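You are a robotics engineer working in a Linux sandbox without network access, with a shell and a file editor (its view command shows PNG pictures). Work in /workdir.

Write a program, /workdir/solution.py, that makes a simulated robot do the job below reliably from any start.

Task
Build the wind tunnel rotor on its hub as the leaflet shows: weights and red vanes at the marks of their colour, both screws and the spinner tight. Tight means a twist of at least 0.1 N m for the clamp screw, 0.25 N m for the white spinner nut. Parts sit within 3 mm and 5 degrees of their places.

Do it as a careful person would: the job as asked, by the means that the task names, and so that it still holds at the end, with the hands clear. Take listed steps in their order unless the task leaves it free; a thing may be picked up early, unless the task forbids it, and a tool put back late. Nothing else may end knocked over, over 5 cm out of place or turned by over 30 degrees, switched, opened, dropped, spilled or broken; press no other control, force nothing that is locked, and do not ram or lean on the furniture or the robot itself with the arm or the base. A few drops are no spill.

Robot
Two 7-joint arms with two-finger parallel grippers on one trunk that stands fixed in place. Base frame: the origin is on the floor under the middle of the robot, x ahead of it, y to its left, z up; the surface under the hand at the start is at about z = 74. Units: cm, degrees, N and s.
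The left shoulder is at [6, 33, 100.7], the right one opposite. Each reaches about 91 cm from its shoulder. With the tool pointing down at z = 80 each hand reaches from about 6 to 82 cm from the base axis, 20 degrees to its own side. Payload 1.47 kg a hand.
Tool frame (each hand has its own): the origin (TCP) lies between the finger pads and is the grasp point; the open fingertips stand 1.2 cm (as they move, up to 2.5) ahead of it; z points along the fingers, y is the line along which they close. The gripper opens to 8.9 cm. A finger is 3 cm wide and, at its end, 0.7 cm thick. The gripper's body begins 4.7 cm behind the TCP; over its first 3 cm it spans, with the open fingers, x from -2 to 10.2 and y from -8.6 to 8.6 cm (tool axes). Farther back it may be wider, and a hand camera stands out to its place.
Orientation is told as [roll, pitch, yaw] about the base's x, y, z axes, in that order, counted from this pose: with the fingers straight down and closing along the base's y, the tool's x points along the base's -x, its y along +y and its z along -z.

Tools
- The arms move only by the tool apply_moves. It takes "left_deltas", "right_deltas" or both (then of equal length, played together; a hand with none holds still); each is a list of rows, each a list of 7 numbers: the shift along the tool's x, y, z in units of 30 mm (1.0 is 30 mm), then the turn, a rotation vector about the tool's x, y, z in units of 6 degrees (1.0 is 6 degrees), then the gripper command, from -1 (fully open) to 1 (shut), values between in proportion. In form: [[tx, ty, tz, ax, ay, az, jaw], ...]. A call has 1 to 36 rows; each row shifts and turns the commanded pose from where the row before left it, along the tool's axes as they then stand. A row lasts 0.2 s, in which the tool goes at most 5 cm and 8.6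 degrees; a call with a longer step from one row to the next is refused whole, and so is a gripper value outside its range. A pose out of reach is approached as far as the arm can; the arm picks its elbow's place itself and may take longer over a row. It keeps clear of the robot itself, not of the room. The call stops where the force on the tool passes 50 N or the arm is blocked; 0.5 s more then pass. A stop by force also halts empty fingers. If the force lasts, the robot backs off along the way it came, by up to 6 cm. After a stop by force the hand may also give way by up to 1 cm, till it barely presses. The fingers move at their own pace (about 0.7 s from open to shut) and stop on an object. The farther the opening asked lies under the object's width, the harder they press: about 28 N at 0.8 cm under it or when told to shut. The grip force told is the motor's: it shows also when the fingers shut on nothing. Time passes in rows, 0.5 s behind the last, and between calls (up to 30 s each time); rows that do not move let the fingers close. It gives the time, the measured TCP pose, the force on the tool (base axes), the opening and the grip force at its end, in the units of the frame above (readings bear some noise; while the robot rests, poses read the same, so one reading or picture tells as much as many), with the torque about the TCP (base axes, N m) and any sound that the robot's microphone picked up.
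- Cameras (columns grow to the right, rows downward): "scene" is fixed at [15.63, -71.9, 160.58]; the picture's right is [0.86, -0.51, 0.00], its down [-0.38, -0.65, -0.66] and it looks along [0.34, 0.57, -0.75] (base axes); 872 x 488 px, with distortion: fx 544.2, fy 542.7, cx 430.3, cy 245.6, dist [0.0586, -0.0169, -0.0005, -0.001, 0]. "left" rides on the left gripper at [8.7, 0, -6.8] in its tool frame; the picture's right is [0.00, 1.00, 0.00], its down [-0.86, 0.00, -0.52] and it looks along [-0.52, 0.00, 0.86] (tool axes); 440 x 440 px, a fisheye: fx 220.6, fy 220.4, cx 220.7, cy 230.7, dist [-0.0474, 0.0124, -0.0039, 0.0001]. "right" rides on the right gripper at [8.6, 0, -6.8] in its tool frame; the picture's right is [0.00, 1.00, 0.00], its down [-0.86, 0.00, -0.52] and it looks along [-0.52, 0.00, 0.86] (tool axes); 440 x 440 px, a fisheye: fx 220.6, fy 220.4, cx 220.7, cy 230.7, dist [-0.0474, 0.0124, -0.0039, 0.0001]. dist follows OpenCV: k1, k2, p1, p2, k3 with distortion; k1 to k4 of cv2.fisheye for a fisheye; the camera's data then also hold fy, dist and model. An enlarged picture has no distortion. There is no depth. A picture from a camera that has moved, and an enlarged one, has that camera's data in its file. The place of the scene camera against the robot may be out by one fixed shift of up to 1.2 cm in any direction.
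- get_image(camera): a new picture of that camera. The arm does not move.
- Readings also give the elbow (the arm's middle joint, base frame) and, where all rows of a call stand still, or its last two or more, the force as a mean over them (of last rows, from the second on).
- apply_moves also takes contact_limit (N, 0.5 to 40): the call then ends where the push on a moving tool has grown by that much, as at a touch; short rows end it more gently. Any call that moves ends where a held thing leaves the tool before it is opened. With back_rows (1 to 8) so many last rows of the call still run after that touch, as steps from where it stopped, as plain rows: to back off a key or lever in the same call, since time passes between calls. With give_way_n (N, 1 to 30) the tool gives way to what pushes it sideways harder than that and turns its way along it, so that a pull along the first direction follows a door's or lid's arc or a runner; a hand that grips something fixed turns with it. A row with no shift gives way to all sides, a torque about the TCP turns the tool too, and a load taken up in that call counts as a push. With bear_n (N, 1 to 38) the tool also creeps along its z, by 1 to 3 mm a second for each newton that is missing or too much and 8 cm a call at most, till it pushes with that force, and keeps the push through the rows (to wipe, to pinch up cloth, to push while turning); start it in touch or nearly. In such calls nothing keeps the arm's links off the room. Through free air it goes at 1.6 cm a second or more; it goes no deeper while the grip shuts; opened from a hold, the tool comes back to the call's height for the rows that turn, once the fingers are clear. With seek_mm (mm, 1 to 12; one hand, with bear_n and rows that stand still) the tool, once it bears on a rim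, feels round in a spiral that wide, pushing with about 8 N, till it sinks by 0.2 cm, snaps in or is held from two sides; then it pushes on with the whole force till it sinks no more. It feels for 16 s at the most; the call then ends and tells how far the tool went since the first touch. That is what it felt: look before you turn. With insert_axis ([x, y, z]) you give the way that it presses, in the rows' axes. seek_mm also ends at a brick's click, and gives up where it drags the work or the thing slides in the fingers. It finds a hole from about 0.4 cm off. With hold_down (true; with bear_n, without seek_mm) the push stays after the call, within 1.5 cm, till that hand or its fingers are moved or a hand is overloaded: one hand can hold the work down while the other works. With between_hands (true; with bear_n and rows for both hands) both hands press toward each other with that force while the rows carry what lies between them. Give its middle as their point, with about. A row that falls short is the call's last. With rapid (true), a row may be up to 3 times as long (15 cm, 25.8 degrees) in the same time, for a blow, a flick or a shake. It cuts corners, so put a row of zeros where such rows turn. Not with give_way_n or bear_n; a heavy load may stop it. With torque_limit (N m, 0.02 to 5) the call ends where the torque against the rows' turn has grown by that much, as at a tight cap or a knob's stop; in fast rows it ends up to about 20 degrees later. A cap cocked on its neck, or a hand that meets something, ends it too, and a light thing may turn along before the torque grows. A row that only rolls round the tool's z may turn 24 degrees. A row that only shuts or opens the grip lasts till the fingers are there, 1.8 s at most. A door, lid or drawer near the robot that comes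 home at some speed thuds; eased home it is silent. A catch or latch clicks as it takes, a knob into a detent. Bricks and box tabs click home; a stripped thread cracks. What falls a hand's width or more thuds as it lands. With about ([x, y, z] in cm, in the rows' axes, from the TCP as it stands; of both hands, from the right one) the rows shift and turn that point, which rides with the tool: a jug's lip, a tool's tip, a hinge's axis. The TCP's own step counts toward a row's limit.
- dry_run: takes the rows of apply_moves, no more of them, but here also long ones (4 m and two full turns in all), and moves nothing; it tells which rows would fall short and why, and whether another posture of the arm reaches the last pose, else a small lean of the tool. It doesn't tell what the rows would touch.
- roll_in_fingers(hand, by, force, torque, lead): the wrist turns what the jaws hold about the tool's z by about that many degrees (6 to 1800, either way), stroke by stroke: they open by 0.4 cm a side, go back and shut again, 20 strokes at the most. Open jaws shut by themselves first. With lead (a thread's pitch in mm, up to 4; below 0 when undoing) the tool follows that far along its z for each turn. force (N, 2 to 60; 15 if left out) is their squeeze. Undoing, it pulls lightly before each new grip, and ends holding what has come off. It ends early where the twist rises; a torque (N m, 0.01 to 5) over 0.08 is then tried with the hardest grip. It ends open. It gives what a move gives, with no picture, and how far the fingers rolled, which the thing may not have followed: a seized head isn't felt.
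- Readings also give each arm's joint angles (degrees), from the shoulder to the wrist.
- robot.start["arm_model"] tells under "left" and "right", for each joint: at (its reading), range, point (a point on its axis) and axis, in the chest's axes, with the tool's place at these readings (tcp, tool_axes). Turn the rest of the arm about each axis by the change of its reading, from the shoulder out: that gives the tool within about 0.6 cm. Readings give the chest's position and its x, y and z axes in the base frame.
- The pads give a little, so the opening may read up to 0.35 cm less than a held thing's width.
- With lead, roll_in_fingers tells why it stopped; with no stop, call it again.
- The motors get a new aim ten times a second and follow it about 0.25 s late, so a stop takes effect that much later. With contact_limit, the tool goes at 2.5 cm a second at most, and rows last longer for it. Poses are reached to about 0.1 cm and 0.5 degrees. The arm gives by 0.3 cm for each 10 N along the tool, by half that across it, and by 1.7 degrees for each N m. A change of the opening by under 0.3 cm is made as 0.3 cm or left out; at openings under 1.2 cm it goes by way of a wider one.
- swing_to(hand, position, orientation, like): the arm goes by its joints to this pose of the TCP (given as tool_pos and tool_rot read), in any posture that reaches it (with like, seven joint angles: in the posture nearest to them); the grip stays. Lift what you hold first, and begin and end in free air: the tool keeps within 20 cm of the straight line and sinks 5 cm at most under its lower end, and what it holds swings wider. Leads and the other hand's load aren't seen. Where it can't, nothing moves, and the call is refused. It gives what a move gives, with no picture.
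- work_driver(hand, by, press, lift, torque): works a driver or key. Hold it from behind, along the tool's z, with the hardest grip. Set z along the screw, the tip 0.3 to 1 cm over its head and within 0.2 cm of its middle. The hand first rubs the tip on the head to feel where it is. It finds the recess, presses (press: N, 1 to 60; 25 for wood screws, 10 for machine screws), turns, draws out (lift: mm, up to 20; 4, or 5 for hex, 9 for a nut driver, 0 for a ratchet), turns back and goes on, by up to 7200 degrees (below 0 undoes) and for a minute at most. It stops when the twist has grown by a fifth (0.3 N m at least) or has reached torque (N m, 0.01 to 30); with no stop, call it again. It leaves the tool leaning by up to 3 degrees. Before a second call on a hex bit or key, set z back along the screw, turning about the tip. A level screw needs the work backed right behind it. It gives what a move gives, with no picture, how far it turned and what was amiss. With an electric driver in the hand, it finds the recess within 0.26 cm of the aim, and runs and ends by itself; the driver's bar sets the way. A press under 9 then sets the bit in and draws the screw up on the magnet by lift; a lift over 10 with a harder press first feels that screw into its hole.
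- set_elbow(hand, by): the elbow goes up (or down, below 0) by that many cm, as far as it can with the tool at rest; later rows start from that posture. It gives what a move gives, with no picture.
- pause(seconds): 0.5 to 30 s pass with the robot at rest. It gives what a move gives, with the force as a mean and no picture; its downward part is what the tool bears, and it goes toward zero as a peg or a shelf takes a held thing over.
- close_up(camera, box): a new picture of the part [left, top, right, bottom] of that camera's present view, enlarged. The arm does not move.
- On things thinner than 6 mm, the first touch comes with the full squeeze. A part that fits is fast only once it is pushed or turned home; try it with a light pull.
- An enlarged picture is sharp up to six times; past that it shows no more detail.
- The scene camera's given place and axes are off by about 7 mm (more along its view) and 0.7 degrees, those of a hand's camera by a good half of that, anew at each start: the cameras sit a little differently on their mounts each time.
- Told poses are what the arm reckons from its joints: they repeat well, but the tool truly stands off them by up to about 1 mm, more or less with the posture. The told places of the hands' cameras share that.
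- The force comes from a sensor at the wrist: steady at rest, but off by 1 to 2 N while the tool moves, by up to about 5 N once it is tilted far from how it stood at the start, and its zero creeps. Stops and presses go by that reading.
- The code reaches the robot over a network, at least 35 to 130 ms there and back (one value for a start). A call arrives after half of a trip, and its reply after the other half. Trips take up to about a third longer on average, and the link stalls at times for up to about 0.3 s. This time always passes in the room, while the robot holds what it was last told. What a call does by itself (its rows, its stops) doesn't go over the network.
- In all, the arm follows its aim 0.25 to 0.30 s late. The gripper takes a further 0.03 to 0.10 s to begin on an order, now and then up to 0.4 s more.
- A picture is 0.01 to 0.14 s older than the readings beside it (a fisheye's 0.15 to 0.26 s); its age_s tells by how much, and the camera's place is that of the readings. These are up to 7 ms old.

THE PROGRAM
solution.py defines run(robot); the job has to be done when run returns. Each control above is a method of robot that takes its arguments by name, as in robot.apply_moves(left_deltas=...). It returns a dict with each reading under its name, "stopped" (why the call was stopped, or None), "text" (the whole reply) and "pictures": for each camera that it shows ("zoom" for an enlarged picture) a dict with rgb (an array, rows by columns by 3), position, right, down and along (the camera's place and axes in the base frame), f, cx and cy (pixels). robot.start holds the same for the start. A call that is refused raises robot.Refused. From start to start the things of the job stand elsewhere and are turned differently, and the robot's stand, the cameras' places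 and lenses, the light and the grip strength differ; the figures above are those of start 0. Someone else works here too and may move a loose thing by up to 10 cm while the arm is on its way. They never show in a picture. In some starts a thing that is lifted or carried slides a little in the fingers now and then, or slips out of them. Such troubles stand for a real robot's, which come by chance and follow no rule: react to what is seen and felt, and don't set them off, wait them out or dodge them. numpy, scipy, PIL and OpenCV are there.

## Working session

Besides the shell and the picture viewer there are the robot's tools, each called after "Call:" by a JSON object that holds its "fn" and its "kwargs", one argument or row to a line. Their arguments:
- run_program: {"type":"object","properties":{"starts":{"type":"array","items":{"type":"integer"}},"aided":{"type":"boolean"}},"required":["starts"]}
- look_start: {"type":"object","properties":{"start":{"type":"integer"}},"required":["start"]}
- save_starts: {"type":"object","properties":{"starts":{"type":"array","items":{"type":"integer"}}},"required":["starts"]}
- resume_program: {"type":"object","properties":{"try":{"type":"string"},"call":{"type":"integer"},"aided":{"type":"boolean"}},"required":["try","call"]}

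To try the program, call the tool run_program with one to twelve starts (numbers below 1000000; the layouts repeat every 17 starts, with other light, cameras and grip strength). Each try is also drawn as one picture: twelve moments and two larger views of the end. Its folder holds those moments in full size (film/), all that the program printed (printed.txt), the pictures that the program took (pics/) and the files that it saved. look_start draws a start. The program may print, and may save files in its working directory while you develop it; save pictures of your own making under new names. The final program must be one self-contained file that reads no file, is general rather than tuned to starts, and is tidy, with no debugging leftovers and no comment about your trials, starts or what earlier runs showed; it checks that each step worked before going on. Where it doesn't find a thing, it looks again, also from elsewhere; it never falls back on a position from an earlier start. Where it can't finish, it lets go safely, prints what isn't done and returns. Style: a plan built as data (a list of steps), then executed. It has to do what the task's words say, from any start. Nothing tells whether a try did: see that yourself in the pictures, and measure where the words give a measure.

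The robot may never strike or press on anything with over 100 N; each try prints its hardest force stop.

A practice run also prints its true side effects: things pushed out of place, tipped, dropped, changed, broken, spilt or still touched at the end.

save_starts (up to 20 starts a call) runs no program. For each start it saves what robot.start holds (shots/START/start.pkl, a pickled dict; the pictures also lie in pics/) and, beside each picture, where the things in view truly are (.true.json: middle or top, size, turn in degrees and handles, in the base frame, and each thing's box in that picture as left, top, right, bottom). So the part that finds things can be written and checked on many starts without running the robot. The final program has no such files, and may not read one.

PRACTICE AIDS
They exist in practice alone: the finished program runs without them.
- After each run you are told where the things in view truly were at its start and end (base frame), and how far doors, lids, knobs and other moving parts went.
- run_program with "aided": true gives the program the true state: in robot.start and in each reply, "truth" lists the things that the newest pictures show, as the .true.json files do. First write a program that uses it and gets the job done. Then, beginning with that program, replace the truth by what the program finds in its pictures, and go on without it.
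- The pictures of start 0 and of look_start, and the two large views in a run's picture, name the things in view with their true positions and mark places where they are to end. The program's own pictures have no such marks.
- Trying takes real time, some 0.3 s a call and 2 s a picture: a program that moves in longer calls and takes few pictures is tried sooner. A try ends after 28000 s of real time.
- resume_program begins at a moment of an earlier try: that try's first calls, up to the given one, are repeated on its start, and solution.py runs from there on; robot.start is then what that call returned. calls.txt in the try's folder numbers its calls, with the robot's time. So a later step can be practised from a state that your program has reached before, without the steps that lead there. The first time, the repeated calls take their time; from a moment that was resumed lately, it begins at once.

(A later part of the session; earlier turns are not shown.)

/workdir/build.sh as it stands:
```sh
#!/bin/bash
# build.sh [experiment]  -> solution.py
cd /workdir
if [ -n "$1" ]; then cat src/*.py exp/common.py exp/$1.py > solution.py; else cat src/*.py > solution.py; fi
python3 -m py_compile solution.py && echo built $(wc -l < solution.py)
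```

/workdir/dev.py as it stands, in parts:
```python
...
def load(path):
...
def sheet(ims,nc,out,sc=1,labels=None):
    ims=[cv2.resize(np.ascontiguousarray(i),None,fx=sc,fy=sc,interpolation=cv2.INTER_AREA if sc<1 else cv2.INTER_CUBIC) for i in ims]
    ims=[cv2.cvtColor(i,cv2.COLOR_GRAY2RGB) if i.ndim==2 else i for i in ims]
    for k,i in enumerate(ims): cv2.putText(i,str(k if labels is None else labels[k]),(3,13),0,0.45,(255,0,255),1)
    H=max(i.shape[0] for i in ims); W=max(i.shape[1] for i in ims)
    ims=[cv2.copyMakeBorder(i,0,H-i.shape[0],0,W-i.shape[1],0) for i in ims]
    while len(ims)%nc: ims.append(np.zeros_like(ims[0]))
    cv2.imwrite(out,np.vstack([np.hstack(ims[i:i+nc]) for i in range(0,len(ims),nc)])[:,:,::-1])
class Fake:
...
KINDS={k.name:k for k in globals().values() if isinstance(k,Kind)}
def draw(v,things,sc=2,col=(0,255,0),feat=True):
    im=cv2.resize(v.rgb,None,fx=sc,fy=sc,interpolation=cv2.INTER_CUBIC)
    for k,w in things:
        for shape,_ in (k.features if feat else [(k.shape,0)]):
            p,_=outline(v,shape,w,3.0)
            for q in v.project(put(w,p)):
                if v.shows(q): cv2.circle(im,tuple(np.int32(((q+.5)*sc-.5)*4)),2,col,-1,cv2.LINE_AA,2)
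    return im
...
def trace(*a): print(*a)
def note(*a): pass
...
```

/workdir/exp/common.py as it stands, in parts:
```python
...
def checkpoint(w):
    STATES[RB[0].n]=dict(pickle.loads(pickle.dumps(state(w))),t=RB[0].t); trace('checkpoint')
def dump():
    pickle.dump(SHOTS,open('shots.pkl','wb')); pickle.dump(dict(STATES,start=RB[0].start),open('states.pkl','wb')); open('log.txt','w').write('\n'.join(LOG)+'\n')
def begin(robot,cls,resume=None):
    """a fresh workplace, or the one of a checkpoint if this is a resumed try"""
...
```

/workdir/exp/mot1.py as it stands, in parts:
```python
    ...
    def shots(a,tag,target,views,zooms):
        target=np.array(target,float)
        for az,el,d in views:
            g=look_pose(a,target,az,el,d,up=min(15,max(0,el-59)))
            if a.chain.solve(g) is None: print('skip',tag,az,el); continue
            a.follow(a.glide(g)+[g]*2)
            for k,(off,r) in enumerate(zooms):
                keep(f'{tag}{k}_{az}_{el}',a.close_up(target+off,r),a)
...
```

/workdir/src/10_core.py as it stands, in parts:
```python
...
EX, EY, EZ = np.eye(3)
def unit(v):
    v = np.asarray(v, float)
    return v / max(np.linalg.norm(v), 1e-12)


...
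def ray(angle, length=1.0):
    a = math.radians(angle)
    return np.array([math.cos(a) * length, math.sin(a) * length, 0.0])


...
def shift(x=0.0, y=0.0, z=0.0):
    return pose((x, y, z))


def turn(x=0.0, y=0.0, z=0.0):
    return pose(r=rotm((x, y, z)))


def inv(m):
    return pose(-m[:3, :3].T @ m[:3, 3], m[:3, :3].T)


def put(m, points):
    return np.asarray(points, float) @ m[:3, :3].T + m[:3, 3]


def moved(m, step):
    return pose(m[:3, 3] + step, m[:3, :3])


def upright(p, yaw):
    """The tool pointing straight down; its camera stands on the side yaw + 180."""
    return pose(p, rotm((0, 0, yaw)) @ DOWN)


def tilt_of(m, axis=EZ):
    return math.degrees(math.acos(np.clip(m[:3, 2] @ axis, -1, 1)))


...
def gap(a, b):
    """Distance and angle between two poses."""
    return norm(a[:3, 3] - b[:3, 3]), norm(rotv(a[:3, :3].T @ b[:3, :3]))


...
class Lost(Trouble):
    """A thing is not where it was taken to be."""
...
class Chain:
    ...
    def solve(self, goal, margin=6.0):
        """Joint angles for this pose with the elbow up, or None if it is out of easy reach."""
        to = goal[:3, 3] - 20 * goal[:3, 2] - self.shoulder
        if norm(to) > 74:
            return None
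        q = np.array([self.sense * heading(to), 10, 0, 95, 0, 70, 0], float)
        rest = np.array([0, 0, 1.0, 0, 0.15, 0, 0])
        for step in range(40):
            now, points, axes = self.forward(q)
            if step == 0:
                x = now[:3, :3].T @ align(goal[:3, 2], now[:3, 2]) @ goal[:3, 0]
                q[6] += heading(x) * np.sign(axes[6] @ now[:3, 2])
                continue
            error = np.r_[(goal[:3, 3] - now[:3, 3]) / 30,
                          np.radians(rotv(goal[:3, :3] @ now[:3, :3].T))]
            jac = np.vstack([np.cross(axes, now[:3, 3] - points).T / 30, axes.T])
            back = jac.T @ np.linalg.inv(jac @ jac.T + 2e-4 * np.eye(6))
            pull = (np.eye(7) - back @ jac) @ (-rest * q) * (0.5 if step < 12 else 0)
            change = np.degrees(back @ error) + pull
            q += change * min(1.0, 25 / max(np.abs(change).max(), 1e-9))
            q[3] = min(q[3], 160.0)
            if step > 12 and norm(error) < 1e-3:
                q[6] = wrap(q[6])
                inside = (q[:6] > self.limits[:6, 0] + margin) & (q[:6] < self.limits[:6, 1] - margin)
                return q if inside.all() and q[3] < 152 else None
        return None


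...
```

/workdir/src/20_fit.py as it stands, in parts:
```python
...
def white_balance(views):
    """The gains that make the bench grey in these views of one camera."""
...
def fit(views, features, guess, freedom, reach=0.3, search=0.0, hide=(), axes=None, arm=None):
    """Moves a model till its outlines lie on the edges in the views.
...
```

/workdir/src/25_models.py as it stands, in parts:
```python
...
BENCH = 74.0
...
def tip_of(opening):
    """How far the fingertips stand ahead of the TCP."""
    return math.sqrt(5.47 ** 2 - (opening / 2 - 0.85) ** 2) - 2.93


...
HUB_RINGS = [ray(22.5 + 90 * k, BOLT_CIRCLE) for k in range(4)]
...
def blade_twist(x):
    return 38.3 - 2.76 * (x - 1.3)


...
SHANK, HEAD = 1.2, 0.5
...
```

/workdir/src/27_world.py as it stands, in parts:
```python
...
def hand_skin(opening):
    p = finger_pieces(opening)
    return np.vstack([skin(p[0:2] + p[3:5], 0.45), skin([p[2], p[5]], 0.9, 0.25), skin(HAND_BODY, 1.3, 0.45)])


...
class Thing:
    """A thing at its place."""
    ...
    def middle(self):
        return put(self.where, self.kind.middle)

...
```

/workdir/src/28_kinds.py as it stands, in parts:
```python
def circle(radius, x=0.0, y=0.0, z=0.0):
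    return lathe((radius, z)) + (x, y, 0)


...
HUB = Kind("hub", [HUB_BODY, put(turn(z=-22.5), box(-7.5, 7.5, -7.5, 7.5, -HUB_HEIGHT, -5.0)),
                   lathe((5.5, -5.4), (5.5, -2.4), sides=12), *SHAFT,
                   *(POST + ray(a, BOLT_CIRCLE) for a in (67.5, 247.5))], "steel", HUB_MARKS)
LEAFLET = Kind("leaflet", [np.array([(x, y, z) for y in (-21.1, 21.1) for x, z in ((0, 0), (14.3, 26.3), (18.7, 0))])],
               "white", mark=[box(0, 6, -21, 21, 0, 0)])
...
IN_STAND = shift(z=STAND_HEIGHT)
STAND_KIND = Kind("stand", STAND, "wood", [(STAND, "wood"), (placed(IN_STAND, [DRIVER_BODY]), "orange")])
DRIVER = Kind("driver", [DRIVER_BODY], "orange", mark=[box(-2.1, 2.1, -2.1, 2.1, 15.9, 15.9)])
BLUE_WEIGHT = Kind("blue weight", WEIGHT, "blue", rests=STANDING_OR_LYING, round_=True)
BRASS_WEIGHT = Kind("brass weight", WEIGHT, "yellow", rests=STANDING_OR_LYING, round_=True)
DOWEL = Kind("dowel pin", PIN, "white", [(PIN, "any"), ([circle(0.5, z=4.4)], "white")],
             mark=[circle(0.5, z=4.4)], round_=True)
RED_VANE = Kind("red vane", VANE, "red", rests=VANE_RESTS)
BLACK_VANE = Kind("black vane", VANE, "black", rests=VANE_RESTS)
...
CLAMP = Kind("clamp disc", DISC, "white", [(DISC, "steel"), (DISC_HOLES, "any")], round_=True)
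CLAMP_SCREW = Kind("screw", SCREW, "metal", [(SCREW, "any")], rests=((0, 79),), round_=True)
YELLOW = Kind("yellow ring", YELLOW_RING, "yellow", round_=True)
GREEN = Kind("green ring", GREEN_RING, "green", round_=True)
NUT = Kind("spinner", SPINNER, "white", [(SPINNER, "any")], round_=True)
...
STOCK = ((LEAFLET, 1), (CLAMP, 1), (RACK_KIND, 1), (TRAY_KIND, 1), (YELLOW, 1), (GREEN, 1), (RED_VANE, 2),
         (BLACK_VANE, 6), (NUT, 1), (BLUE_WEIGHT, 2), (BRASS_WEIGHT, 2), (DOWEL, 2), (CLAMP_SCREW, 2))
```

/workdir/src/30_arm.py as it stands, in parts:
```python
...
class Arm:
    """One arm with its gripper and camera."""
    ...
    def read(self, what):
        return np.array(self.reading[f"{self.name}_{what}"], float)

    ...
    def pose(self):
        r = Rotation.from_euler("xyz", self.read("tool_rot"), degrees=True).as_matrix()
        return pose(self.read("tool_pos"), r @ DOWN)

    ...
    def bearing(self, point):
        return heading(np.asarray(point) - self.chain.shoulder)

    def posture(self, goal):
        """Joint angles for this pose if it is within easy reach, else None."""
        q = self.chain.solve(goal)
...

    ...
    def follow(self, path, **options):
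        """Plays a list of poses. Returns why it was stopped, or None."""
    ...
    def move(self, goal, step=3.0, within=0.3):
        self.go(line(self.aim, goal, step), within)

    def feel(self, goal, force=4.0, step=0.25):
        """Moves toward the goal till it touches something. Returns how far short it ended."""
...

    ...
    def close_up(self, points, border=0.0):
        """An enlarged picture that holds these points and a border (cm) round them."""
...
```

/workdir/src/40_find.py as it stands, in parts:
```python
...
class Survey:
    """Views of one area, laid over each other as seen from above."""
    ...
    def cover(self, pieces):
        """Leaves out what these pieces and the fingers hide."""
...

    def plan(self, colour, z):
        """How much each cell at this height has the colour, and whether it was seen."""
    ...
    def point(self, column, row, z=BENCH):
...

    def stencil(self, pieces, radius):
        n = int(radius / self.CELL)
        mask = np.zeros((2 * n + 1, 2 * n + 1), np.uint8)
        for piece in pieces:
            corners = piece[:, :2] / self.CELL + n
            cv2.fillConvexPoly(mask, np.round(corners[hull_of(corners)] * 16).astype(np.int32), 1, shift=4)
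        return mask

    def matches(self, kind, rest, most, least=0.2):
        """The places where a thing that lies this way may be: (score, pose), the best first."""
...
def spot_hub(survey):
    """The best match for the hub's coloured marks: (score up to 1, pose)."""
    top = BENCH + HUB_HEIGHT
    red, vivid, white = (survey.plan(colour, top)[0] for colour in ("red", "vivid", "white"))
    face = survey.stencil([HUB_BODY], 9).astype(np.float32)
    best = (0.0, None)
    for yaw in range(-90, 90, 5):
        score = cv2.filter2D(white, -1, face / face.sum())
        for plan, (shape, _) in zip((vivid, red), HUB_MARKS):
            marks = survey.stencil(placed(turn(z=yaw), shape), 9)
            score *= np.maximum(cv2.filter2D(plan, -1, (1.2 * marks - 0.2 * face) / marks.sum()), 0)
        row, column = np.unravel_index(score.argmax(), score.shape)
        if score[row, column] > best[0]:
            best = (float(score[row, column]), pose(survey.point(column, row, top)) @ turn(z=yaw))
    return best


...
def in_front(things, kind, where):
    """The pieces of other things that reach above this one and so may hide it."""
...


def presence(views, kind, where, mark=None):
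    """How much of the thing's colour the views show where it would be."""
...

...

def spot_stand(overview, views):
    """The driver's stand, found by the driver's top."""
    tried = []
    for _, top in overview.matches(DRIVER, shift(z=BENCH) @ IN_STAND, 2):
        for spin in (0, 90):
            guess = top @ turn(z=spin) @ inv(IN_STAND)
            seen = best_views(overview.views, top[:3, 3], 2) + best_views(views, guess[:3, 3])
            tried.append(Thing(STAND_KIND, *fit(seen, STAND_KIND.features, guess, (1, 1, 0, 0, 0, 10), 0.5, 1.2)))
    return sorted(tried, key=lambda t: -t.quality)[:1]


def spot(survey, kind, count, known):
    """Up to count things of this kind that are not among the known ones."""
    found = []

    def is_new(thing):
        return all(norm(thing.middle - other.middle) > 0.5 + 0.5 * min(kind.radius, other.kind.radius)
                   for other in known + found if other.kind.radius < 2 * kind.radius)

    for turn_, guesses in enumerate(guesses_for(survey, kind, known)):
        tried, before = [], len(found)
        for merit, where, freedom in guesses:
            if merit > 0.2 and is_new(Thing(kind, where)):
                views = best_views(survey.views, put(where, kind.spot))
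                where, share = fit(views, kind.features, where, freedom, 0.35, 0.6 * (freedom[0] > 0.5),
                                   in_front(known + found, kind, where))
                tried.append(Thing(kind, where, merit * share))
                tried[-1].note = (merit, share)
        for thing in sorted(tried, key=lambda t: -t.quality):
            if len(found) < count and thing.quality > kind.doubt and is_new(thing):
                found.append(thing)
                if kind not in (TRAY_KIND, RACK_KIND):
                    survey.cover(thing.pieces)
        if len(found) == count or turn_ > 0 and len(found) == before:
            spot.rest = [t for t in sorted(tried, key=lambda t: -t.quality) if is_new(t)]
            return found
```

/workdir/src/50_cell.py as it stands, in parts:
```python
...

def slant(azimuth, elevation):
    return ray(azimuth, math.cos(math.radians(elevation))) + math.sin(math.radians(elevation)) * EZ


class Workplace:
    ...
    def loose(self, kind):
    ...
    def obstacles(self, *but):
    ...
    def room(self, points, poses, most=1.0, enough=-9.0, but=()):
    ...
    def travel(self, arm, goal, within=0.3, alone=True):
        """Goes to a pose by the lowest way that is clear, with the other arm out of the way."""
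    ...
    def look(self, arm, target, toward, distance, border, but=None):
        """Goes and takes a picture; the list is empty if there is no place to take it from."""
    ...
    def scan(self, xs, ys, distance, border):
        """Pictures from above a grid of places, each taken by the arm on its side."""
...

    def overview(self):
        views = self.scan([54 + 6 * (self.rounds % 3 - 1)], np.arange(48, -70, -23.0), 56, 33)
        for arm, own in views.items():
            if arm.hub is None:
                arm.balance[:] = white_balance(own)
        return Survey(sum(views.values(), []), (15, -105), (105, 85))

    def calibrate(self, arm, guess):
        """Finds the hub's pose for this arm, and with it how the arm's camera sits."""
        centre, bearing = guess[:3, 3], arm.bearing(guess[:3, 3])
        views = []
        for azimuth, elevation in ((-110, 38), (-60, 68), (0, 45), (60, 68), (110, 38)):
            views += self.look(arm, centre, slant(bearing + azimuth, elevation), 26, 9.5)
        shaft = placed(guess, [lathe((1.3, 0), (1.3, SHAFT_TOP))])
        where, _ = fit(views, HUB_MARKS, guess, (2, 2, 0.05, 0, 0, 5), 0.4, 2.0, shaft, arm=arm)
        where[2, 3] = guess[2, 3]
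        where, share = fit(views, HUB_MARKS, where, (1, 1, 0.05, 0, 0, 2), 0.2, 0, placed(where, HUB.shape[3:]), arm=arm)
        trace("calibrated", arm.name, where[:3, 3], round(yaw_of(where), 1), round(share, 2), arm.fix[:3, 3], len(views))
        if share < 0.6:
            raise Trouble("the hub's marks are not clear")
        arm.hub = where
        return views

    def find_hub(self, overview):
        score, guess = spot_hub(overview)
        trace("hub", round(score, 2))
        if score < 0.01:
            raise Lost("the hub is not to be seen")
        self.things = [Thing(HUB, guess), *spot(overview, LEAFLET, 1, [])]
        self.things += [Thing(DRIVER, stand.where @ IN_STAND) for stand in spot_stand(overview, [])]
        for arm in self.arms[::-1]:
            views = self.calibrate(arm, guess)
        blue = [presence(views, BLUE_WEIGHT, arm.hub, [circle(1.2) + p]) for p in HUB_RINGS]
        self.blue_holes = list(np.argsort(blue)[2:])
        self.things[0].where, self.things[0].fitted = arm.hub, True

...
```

View /workdir/v/a.png

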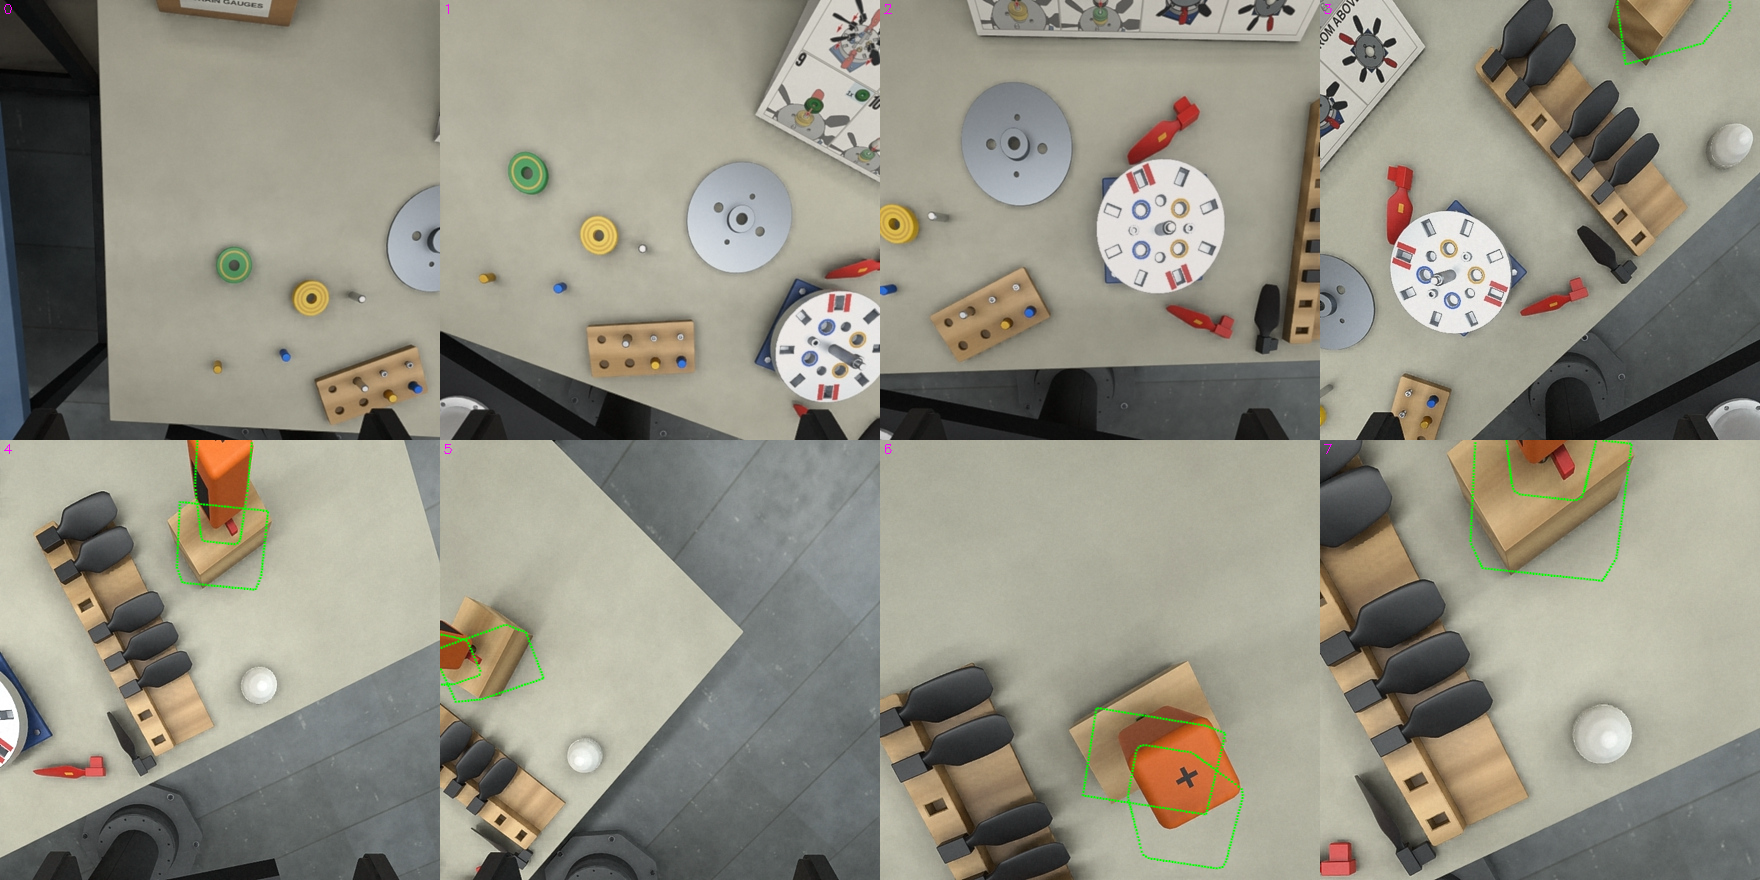

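```bash
cd /workdir && python3 - <<'E'
s=open('src/40_find.py').read()
a=s.index('def spot_stand'); b=s.index('def spot(survey')
s=s[:a]+s[b:]
s=s.replace('''    def stencil(self''','''    def peak(self, plan, z):
        """The highest value of a plan, and its place."""
        row, column = np.unravel_index(plan.argmax(), plan.shape)
        return float(plan[row, column]), self.point(column, row, z)

    def stencil(self''')
s=s.replace('''        row, column = np.unravel_index(score.argmax(), score.shape)
        if score[row, column] > best[0]:
            best = (float(score[row, column]), pose(survey.point(column, row, top)) @ turn(z=yaw))
''','''        score, place = survey.peak(score, top)
        if score > best[0]:
            best = (score, pose(place) @ turn(z=yaw))
''')
open('src/40_find.py','w').write(s)
s=open('src/50_cell.py').read()
a=s.index('    def overview'); b=s.index('    def calibrate')
s=s[:a]+s[b:]
a=s.index('    def find_hub')
s=s[:a]+'''    def find_hub(self, overviews, others):
        score, guess = max((spot_hub(overview) for overview in overviews), key=lambda found: found[0])
        trace("hub", round(score, 2))
        if score < 0.003:
            raise Lost("the hub is not to be seen")
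        self.things = [Thing(HUB, guess), *others]
        for arm in self.arms[::-1]:
            views = self.calibrate(arm, guess)
        blue = [presence(views, BLUE_WEIGHT, arm.hub, [circle(1.2) + p]) for p in HUB_RINGS]
        self.blue_holes = list(np.argsort(blue)[2:])
        self.things[0].where, self.things[0].fitted = arm.hub, True

    def find_driver(self, overview):
        """The driver's stand and the driver in it."""
        height = BENCH + 16
        _, place = overview.peak(cv2.GaussianBlur(overview.plan("orange", height)[0], (0, 0), 8), height)
        arm = self.arms[int(place[1] < 0)]
        views = [view for side in (-90, 90)
                 for view in self.look(arm, place, slant(arm.bearing(place) + side, 75), 36, 13)]
        tried = []
        for _, top in Survey(views, place[:2] - 20, place[:2] + 20).matches(DRIVER, shift(z=BENCH) @ IN_STAND, 1):
            for spin in range(0, 180, 30):
                guess = top @ turn(z=spin) @ inv(IN_STAND)
                tried.append(Thing(STAND_KIND, *fit(views, STAND_KIND.features, guess, (1, 1, 0, 0, 0, 15), 0.8, 1.2)))
        stand = max(tried, key=lambda t: t.quality, default=None)
        note(views, STAND_KIND, stand.where) if stand else None
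        return [stand, Thing(DRIVER, stand.where @ IN_STAND)] if stand else []

    def take_stock(self):
        """Looks over the whole bench, each time from other places, and finds all that is not fitted."""
        self.rounds += 1
        offset = 6.0 * (self.rounds % 3 - 1)
        wide = self.scan([56 + offset], np.arange(40, -66, -26.0), 56, 42)
        known = [t for t in self.things if t.fitted]
        for arm in self.arms if not known else ():
            arm.balance[:] = white_balance(wide[arm])
        overview = Survey(sum(wide.values(), []), *AREA)
        tools = self.find_driver(overview)
        if not known:
            self.find_hub([Survey(views, *AREA) for views in wide.values()], tools + spot(overview, LEAFLET, 1, []))
        known = [t for t in self.things if t.fitted] + tools
        ys = known[0].middle[1] + offset + np.arange(57, -58, -19.0)
        views = sum(self.scan(np.array([38, 57, 76]) - offset / 2, ys, 42, 20).values(), [])
        self.survey = Survey(views, *AREA)
        self.survey.cover([piece for thing in known for piece in thing.pieces])
        for kind, count in STOCK:
            missing = count - sum(t.kind is kind for t in known)
            known += spot(self.survey, kind, missing, known) if missing else []
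        self.things = known
        trace("stock", " ".join(f"{t.kind.name[:5]}:{t.quality:.2f}" for t in known if not t.fitted))
'''
s=s.replace('''def slant(''','''AREA = ((15, -105), (105, 85))      # the corners of all that the arms can see


def slant(''')
open('src/50_cell.py','w').write(s)
E
cat > src/45_grips.py <<'E'


# ------------------------------------------------------------------- grips

# tool: the tool's pose in the part's frame. width: what the fingers close on. play: how much
# wider they come down. cost: how much less this grip is liked than the best.
Grip = namedtuple("Grip", "tool width play cost")
PAD = 1.55      # half a finger's width


def pinch(tips, along, closing, width, play=1.0, cost=0.0, pitches=(0,)):
    """The grips, either way round, with the fingertips at this point.

    A pitched grip has the lower corner of each fingertip at the same depth.
    """
    grips = []
    for sense, pitch in itertools.product((1, -1), pitches):
        y, z = sense * unit(closing), unit(along)
        corner = PAD * np.sign(pitch)
        tool = (pose(tips, np.column_stack([np.cross(y, z), y, z])) @ shift(x=-corner * (1 - abs(pitch) / 45))
                @ turn(y=pitch) @ shift(corner, 0, -tip_of(width)))
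        grips.append(Grip(tool, width, play, cost + abs(pitch) / 10))
    return grips


def from_above(height, width, play, step=15):
    return [grip for spin in range(0, 180, step)
            for grip in pinch(height * EZ, -EZ, ray(spin), width, play, pitches=(0, -20, 20, -40, 40))]


def from_the_side(edge, beyond, width, play):
    """Grips on a lying round part that leave it free above this edge."""
    return [grip for spin in range(0, 360, 15)
            for grip in pinch(ray(spin, beyond) + (edge - PAD) * EZ, ray(spin), ray(spin + 90), width, play)]


def blade_grips():
    grips = []
    for x, sense in itertools.product((5.5, 7.5), (1, -1)):
        cut = shift(x, 0, 0.7) @ turn(x=blade_twist(x))
        grips += pinch(put(cut, (0, 0.3 * sense, 0)), sense * cut[:3, 1], cut[:3, 2], 0.5, 1.2, 1 + x / 10,
                       (0, -20, 20))
    return grips


def vane_side_grips():
    grips = blade_grips()
    for sense in (1, -1):
        for edge, roll in itertools.product((0.4, 0.7, 1.0), (-15, 0, 15, 30)):
            r = turn(x=sense * roll)
            tips = put(shift(0, 0.25 * sense, -edge) @ r, (0, 0, -PAD))
            grips += pinch(tips, sense * r[:3, 1], EX, 1.8, 1.0, edge)
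        grips += pinch((-0.1, 0.3 * sense, -0.2), sense * EY, EZ, 3.2, 1.2, 0.5, (0, -20, 20, -40, 40))
    return grips


# The grips by which a part is fitted, and others by which it can be lifted or handed over.
WEIGHT_GRIPS = (from_above(1.8, 1.4, 1.2), from_the_side(1.3, 0.5, 1.4, 1.0))
VANE_GRIPS = (pinch(0.3 * EZ, -EZ, EY, 1.8, 0.9, pitches=(0, -20, 20)), vane_side_grips())
GRIPS = {
    BLUE_WEIGHT: WEIGHT_GRIPS,
    BRASS_WEIGHT: WEIGHT_GRIPS,
    DOWEL: (from_above(3.2, 1.2, 1.2), from_the_side(2.6, 0.42, 1.2, 1.0)),
    RED_VANE: VANE_GRIPS,
    BLACK_VANE: VANE_GRIPS,
    CLAMP: (from_above(0.65, 3.8, 1.2), []),
    CLAMP_SCREW: (from_above(SHANK, 1.08, 1.0), []),
    YELLOW: (from_above(0.35, 5.4, 1.4), []),
    GREEN: (from_above(0.25, 5.4, 1.4), []),
    NUT: (from_above(0.3, 5.44, 1.4), []),
}
E
cat > exp/phys1.py <<'E'
def best_grip(w,arm,thing,where,extra=None):
    out=[]
    for g in GRIPS[thing.kind][0]:
        if g.cost>0: continue
        T=where@g.tool; q=arm.posture(T)
        if q is None or (extra is not None and arm.posture(extra@g.tool) is None): continue
        r=w.room(hand_skin(round(g.width+g.play,1)),[T@shift(z=-d) for d in (0.4,2,5)]+([extra@g.tool@shift(z=-.4)] if extra is not None else []),but=[thing])
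        out.append((r-abs(q[6])/1000,g))
    return max(out,key=lambda o:o[0])
def pick(w,arm,thing,g):
    k=thing.kind
    arm.opening=g.width+g.play
    w.travel(arm,thing.where@g.tool@shift(z=-8)); arm.follow([arm.aim])
    v=arm.close_up(put(thing.where,k.corners),1.5)
    p,q=fit([v],k.features,thing.where,(.5,.5,0,0,0,0 if k.round and k is not CLAMP else 3),.25,.5,in_front(w.obstacles(thing),k,thing.where))
    trace('hover',k.name,(p-thing.where)[:3,3],gap(p,thing.where)[1],q); thing.where=p; note([v],k,p)
    T=p@g.tool
    arm.move(T@shift(z=-2.2),within=.07)
    trace('short',arm.feel(T))
    hold=inv(arm.pose)@p
    arm.grip(0); trace('width',arm.width)
    arm.load,arm.hold=thing,inv(g.tool)
    arm.feel(moved(arm.aim,2.2*EZ),15); arm.move(moved(arm.aim,3*EZ))
    v=arm.close_up(put(arm.pose@arm.hold,k.corners),1.0)
    p,q=fit([v],k.features,arm.pose@arm.hold,(.2,.1,0,0,0,0),.2,0,axes=arm.pose[:3,:3]); note([v],k,p)
    trace('inhand',(inv(arm.pose)@p-arm.hold)[:3,3],(hold-arm.hold)[:3,3],q)
def insert(w,arm,seat,depth,over=0.6,off=(0,0,0),release=True):
    T=moved(seat@inv(arm.hold),np.array(off)); k=arm.load.kind
    w.travel(arm,moved(T,(depth+2)*EZ)); arm.move(moved(T,(depth+.4)*EZ),within=.06)
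    v=arm.close_up(put(arm.pose@arm.hold,k.corners),2.0); note([v],k,arm.pose@arm.hold); note([v],HUB,arm.hub)
    for i in range(3):
        s=arm.feel(moved(T,-over*EZ),4); trace('insert',k.name,s-over,arm.read('force'),(arm.pose-T)[:2,3])
        if s-over<.5: break
    else:
        arm.follow([arm.aim]*3,bear_n=8,seek_mm=4); arm.aim=arm.pose; trace('seek',(arm.pose-T)[:3,3],arm.read('force'))
    if not release: return
    t=arm.load; t.where=arm.pose@arm.hold; arm.grip(arm.width+1.0); arm.load=None; t.fitted=True
    arm.move(moved(arm.aim,7*EZ),1.5); v=arm.close_up(put(t.where,k.corners),2.0); note([v],k,t.where)
def place_round(w,arm,seat,g):
    out=[]
    for s in range(0,360,15):
        T=seat@turn(z=s)@g.tool; q=arm.posture(T)
        if q is not None: out.append((w.room(hand_skin(round(g.width+1,1)),[moved(T,d*EZ) for d in (.4,2,5)])-abs(q[6])/1000,s))
    trace('place room',max(out)); return seat@turn(z=max(out)[1])
def run(robot):
    w=begin(robot,Workplace,'008_start0'); L,R=w.arms
    try:
        w.things=[t for t in w.things if t.kind not in(STAND_KIND,DRIVER)]+[Thing(STAND_KIND,pose((69.4,-47.1,74))),Thing(DRIVER,pose((69.4,-47.1,81)))]
        blue=[HUB_RINGS[i] for i in w.blue_holes]; brass=[HUB_RINGS[i] for i in range(4) if i not in w.blue_holes]
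        offs=iter([(0,0,0),(.15,0,0),(.3,0,0),(0,.45,0),(0,0,0),(0,.25,0)])
        for k,holes,d in ((BLUE_WEIGHT,blue,1.6),(BRASS_WEIGHT,brass,1.6),(DOWEL,[ray(-22.5,3.6),ray(157.5,3.6)],2.0)):
            for h in holes:
                t=w.loose(k)[0]; r,g=best_grip(w,L,t,t.where); trace('room',r); pick(w,L,t,g)
                insert(w,L,place_round(w,L,L.hub@pose(h-d*EZ),g),d,off=next(offs)); checkpoint(w)
        for a,off in ((45,(0,0,0)),(90,(.2,0,0))):
            t=[t for t in w.loose(BLACK_VANE) if tilt_of(t.where)<2][0]; seat=R.hub@turn(z=a)@shift(x=6.8)
            r,g=best_grip(w,R,t,t.where,seat); trace('room',r); pick(w,R,t,g); insert(w,R,seat,1.8,off=off); checkpoint(w)
    finally:
        dump(); print('\n'.join(l for l in LOG if l[0]=='['))
E
./build.sh phys1
```

```text
built 1388
```

Call:
{"fn": "resume_program", "kwargs": {
  "try": "008_start0",
  "call": 123,
  "aided": true
}}

```text
start 0: the program crashed; ended at 252 s after 22 calls; force stops 0; side effects: none; picture: runs/009_start0/film.png
truly, at the start (base frame, cm): brass balance weight middle [32.3, 41.5, 75.4], turned -33.0 degrees; brass balance weight middle [36.3, 12.9, 76.0], turned -51.0 degrees; blue balance weight middle [37.5, 31.7, 75.4], turned 97.0 degrees; blue balance weight middle [38.9, 9.6, 76.0], turned -51.0 degrees; steel dowel pin middle [49.7, 24.7, 76.2], turned -67.0 degrees; steel dowel pin middle [36.9, 18.8, 76.8], turned -51.0 degrees; black rotor vane middle [58.2, -33.3, 76.6], turned -76.0 degrees; black rotor vane middle [70.4, -30.3, 76.6], turned -76.0 degrees; red gauge vane middle [43.5, -16.6, 75.1], turned 77.0 degrees; black rotor vane middle [62.2, -32.3, 76.6], turned -76.0 degrees; black rotor vane middle [74.5, -29.3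, 76.6], turned -76.0 degrees; black rotor vane middle [54.1, -34.3, 76.6], turned -76.0 degrees; red gauge vane middle [67.1, -3.5, 75.1], turned 136.0 degrees; black rotor vane middle [45.5, -27.4, 75.1], turned 14.0 degrees; rotor clamp disc middle [61.4, 15.4, 75.0], turned 8.0 degrees; yellow power ring middle [47.4, 31.1, 74.9], turned 30.0 degrees
truly, at the end (base frame, cm): brass balance weight middle [32.3, 41.5, 75.4], turned -33.0 degrees; brass balance weight middle [36.3, 12.9, 76.0], turned -51.0 degrees; blue balance weight middle [37.5, 31.7, 75.4], turned 97.0 degrees; blue balance weight middle [51.4, -4.4, 80.4], turned -52.0 degrees; steel dowel pin middle [49.7, 24.7, 76.2], turned -67.0 degrees; steel dowel pin middle [36.9, 18.8, 76.8], turned -51.0 degrees; black rotor vane middle [58.2, -33.3, 76.6], turned -76.0 degrees; black rotor vane middle [70.4, -30.3, 76.6], turned -76.0 degrees; red gauge vane middle [43.5, -16.6, 75.1], turned 77.0 degrees; black rotor vane middle [62.2, -32.3, 76.6], turned -76.0 degrees; black rotor vane middle [74.5, -29.3, 76.6], turned -76.0 degrees; black rotor vane middle [54.1, -34.3, 76.6], turned -76.0 degrees; red gauge vane middle [67.1, -3.5, 75.1], turned 136.0 degrees; black rotor vane middle [45.5, -27.4, 75.1], turned 14.0 degrees; rotor clamp disc middle [61.4, 15.4, 75.0], turned 8.0 degrees; yellow power ring middle [47.4, 31.1, 74.9], turned 30.0 degrees
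[123 0s r124 p0] room 1.00
[126 225s r129 p1] hover blue weight [-0.01 -0.14  0.  ] 0.00 0.41
[131 233s r132 p1] short -0.02
[132 234s r134 p1] width 1.39
[135 238s r138 p2] inhand [-0.04  0.11 -0.  ] [-0.01  0.03 -0.02] 1.00
[135 238s r138 p2] place room (np.float64(0.10832358501816282), 270)
[142 248s r148 p3] insert blue weight 0.04 [ 0.5 -0.4  0.3] [-0.01 -0.04]
[145 252s r151 p4] checkpoint
Traceback (most recent call last):
  File "solution.py", line 1382, in run
    t=w.loose(k)[0]; r,g=best_grip(w,L,t,t.where); trace('room',r); pick(w,L,t,g)
                         ~~~~~~~~~^^^^^^^^^^^^^^^
  File "solution.py", line 1338, in best_grip
    return max(out,key=lambda o:o[0])
ValueError: max() iterable argument is empty
```

```bash
cd /workdir && grep -A8 "place room" runs/009_start0/log.txt | cut -c1-420; sed -i 's/q\[3\] = min(q\[3\], 160.0)/q[3] = min(q[3], 172.0)/; s/q\[3\] < 152/q[3] < 168/' src/10_core.py; cat >> dev.py <<'E'
def show(run,idx,nc=4,out='v/a.png',sc=1):
    vs=load(f'/workdir/runs/{run}/shots.pkl'); idx=[i for i in idx if i<len(vs)]
    sheet([draw(vs[i],[(KINDS[k],p) for k,p in vs[i].extra['fits']],1) for i in idx],nc,out,sc,['%d %s'%(i,vs[i].tag[-30:]) for i in idx])
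E
cat > sh.py <<'E'
exec(open('/workdir/dev.py').read())
idx=[]
for a in sys.argv[2].split(','): idx+=list(range(int(a.split('-')[0]),int(a.split('-')[-1])+1))
show(sys.argv[1],idx,int(sys.argv[3]) if len(sys.argv)>3 else 4,sc=float(sys.argv[4]) if len(sys.argv)>4 else 1)
E
python3 - <<'E'
exec(open('dev.py').read())
a=Arm(Fake(0),'left')
for x in (26,28,30,33,37,42): print(x,a.chain.solve(upright([x,33,78],180)),a.chain.solve(upright([x,33,88],180)))
show('009_start0',range(4))
E
./build.sh phys1
```

```text
[135 238s r138 p2] place room (np.float64(0.10832358501816282), 270)
   #136 apply l 12 {} p[51.23, -4.48, 86.81] r[0.2, 0.2, 141.2] F[0.6, -0.1, -0.2] T[0.01, 0.09, -0.02] w1.39 g27.9 q[15, 31, 30, 96, -18, 58, 12]  left joints allow a turn about the tool's z of: [210.0, -180.0]
   #137 apply l 2 {} p[51.32, -4.56, 85.32] r[0.2, -0.3, 141.2] F[0.4, -0.1, -0.2] T[0.01, 0.06, -0.01] w1.39 g28.0 q[15, 33, 30, 96, -18, 57, 12]  left joints allow a turn about the tool's z of: [210.0, -180.0]
   #138 apply l 2 {} p[51.38, -4.46, 85.32] r[0.2, -0.3, 141.2] F[0.5, -0.2, -0.2] T[0.03, 0.07, -0.01] w1.39 g27.9 q[15, 33, 30, 96, -18, 57, 12]  left joints allow a turn about the tool's z of: [210.0, -180.0]
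   #139 apply l 2 {} p[51.25, -4.49, 85.25] r[-0.3, 0.2, 141.2] F[0.6, -0.2, -0.2] T[0.03, 0.08, -0.01] w1.39 g27.9 q[16, 32, 29, 96, -19, 56, 13]  left joints allow a turn about the tool's z of: [210.0, -180.0]
   #140 apply l 2 {} p[51.27, -4.48, 85.24] r[0.2, 0.2, 141.2] F[0.4, -0.1, -0.2] T[0.02, 0.06, -0.02] w1.39 g27.8 q[15, 32, 30, 96, -18, 56, 12]  left joints allow a turn about the tool's z of: [210.0, -180.0]
   #142 apply l 12 {'contact_limit': 4} p[51.3, -4.53, 83.31] r[0.2, 0.2, 141.2] F[0.5, -0.4, 0.3] T[0.06, 0.07, -0.01] w1.39 g28.1 q[16, 34, 29, 97, -20, 54, 13] stopped in row 11 (left hand): the force on the tool changed by as much as was asked; the commanded pose now lies on the row's line, as far along as the tool got left joints allow a turn about the tool's z of: [210.0, -200.0] | stopped in row 11 (left hand)
[142 248s r148 p3] insert blue weight 0.04 [ 0.5 -0.4  0.3] [-0.01 -0.04]
   #143 apply l 3 {} p[51.04, -4.85, 83.33] r[0.3, 0.2, 140.8] F[-2.1, -3.8, 0.0] T[0.03, 0.07, -0.09] w2.31 g0.0 q[16, 34, 29, 97, -19, 54, 13]  left joints allow a turn about the tool's z of: [210.0, -200.0]
26 None None
28 None None
30 None [  0.022 -43.215   0.002 167.603   0.013  55.612   0.017]
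33 None [  0.019 -34.552   0.001 162.789   0.012  51.763   0.014]
37 [  0.019  -6.616   0.    161.477   0.016  25.139   0.008] [  0.017 -24.583   0.001 155.971   0.012  48.611   0.012]
42 [  0.015   1.699   0.001 151.653   0.014  26.648   0.006] [  0.015 -13.856   0.001 146.889   0.011  46.966   0.01 ]
built 1388
```

View /workdir/v/a.png

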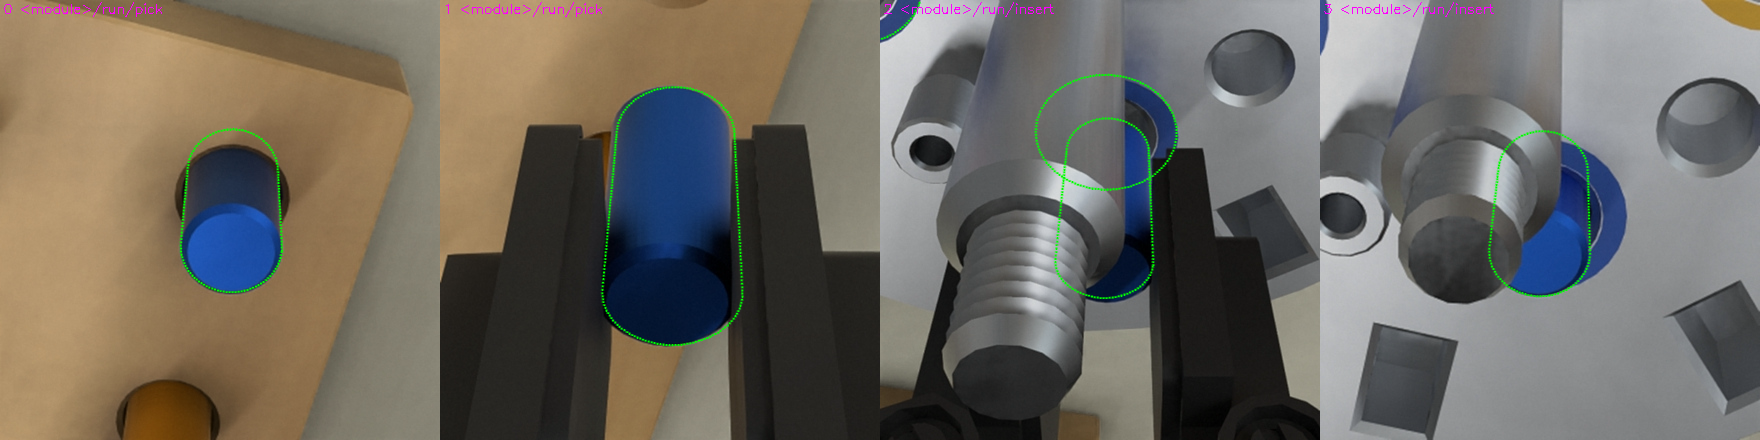

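Call:
{"fn": "resume_program", "kwargs": {
  "try": "008_start0",
  "call": 123,
  "aided": true
}}

```text
start 0: the program ran to its end; ended at 525 s after 161 calls; force stops 0; side effects: none; picture: runs/010_start0/film.png
truly, at the start (base frame, cm): brass balance weight middle [32.3, 41.5, 75.4], turned -33.0 degrees; brass balance weight middle [36.3, 12.9, 76.0], turned -51.0 degrees; blue balance weight middle [37.5, 31.7, 75.4], turned 97.0 degrees; blue balance weight middle [38.9, 9.6, 76.0], turned -51.0 degrees; steel dowel pin middle [49.7, 24.7, 76.2], turned -67.0 degrees; steel dowel pin middle [36.9, 18.8, 76.8], turned -51.0 degrees; black rotor vane middle [58.2, -33.3, 76.6], turned -76.0 degrees; black rotor vane middle [70.4, -30.3, 76.6], turned -76.0 degrees; red gauge vane middle [43.5, -16.6, 75.1], turned 77.0 degrees; black rotor vane middle [62.2, -32.3, 76.6], turned -76.0 degrees; black rotor vane middle [74.5, -29.3, 76.6], turned -76.0 degrees; black rotor vane middle [54.1, -34.3, 76.6], turned -76.0 degrees; red gauge vane middle [67.1, -3.5, 75.1], turned 136.0 degrees; black rotor vane middle [45.5, -27.4, 75.1], turned 14.0 degrees; rotor clamp disc middle [61.4, 15.4, 75.0], turned 8.0 degrees; yellow power ring middle [47.4, 31.1, 74.9], turned 30.0 degrees
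truly, at the end (base frame, cm): brass balance weight middle [57.5, -8.1, 80.4], turned -94.0 degrees; brass balance weight middle [52.6, -9.3, 80.4], turned -112.0 degrees; blue balance weight middle [56.3, -3.1, 80.4], turned 4.0 degrees; blue balance weight middle [51.4, -4.3, 80.4], turned -52.0 degrees; steel dowel pin middle [50.9, -7.2, 82.1], turned -76.0 degrees; steel dowel pin middle [57.8, -5.4, 81.7], turned -55.0 degrees; black rotor vane middle [58.1, -33.3, 76.6], turned -76.0 degrees; black rotor vane middle [70.4, -30.3, 76.6], turned -76.0 degrees; red gauge vane middle [43.5, -16.6, 75.1], turned 77.0 degrees; black rotor vane middle [62.2, -32.3, 76.6], turned -76.0 degrees; black rotor vane middle [56.0, 4.8, 80.6], turned 82.0 degrees; black rotor vane middle [47.9, 2.7, 80.6], turned 126.0 degrees; red gauge vane middle [67.1, -3.5, 75.1], turned 136.0 degrees; black rotor vane middle [45.5, -27.4, 75.1], turned 14.0 degrees; rotor clamp disc middle [61.4, 15.4, 75.0], turned 8.0 degrees; yellow power ring middle [47.4, 31.1, 74.9], turned 30.0 degrees
 0.01  0.02] 0.97
[192 330s r104 p14] place room (np.float64(0.10907369122946307), 255)
[197 341s r114 p15] insert brass weight 1.66 [ 0.5 -0.4  0. ] [ 0.03 -0.12]
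[198 342s r117 p15] insert brass weight 1.66 [ 0.5 -0.2  0.2] [ 0.06 -0.08]
[199 344s r118 p15] insert brass weight 1.66 [ 0.5 -0.2  0.4] [ 0.06 -0.08]
[200 349s r123 p15] seek [ 0.03 -0.36  0.07] [ 0.4 -0.5  0.4]
[203 352s r126 p16] checkpoint
[203 352s r126 p16] room 1.00
[206 358s r130 p17] hover dowel pin [ 0.09 -0.11  0.  ] 0.00 0.67
[208 362s r133 p17] short -0.04
[209 363s r134 p17] width 1.19
[212 367s r138 p18] inhand [-0.2  -0.03 -0.  ] [-0.04 -0.03 -0.04] 0.74
[212 367s r138 p18] place room (np.float64(0.3564666946381294), 270)
[216 374s r146 p19] insert dowel pin 1.64 [ 1.  -0.8  0.2] [ 0.06 -0.04]
[217 376s r148 p19] insert dowel pin 1.58 [ 1.5 -1.  -0.7] [ 0.07 -0.01]
[218 377s r149 p19] insert dowel pin 1.57 [ 1.  -0.7  0.1] [ 0.07 -0.01]
[219 394s r168 p19] seek [-0.04 -0.05  0.78] [6.6 2.7 7.2]
[223 399s r172 p20] checkpoint
[223 399s r172 p20] room 1.00
[226 404s r175 p21] hover dowel pin [-0.01 -0.03  0.  ] 0.00 0.82
[228 408s r177 p21] short -0.01
[229 410s r178 p21] width 1.19
[232 414s r182 p22] inhand [-0.15  0.03 -0.  ] [-0.04  0.06 -0.01] 0.66
[232 414s r182 p22] place room (np.float64(0.3680284422219319), 315)
[238 423s r192 p23] insert dowel pin 2.03 [ 0.9 -0.6  0.2] [-0.01  0.  ]
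[239 424s r193 p23] insert dowel pin 2.03 [ 1.1 -0.7  0.1] [-0.01 -0.02]
[240 425s r194 p23] insert dowel pin 2.03 [ 1.1 -0.8 -0.2] [ 0.01 -0.03]
[241 442s r213 p23] seek [ 0.07 -0.4   1.19] [6.1 0.7 6.7]
[245 447s r218 p24] checkpoint
[245 447s r218 p24] room 0.62
[250 462s r227 p25] hover black vane [-0.06 -0.05  0.  ] 0.10 0.85
[252 466s r229 p25] short 0.04
[253 467s r231 p25] width 1.80
[256 471s r235 p26] inhand [0.04 0.05 0.  ] [ 0.04 -0.    0.04] 0.81
[260 482s r245 p27] insert black vane 0.03 [ 0.2 -0.3  0. ] [0. 0.]
[263 485s r248 p28] checkpoint
[263 485s r248 p28] room 0.59
[266 493s r253 p29] hover black vane [-0.07 -0.03  0.  ] 0.01 0.85
[269 498s r255 p29] short 0.04
[270 500s r257 p29] width 1.80
[273 503s r260 p30] inhand [-0.01  0.01 -0.  ] [-0.01  0.05  0.04] 0.62
[278 516s r271 p31] insert black vane 1.63 [ 0.1 -0.2  0.1] [-0.03 -0.02]
[279 517s r272 p31] insert black vane 1.63 [ 0.1 -0.4 -0.4] [-0.03 -0.02]
[280 518s r273 p31] insert black vane 1.62 [ 0.1 -0.2 -0.3] [-0.04 -0.02]
[281 522s r277 p31] seek [-0.15 -0.01  0.01] [-0.5  0.5  0.4]
[284 525s r279 p32] checkpoint
```

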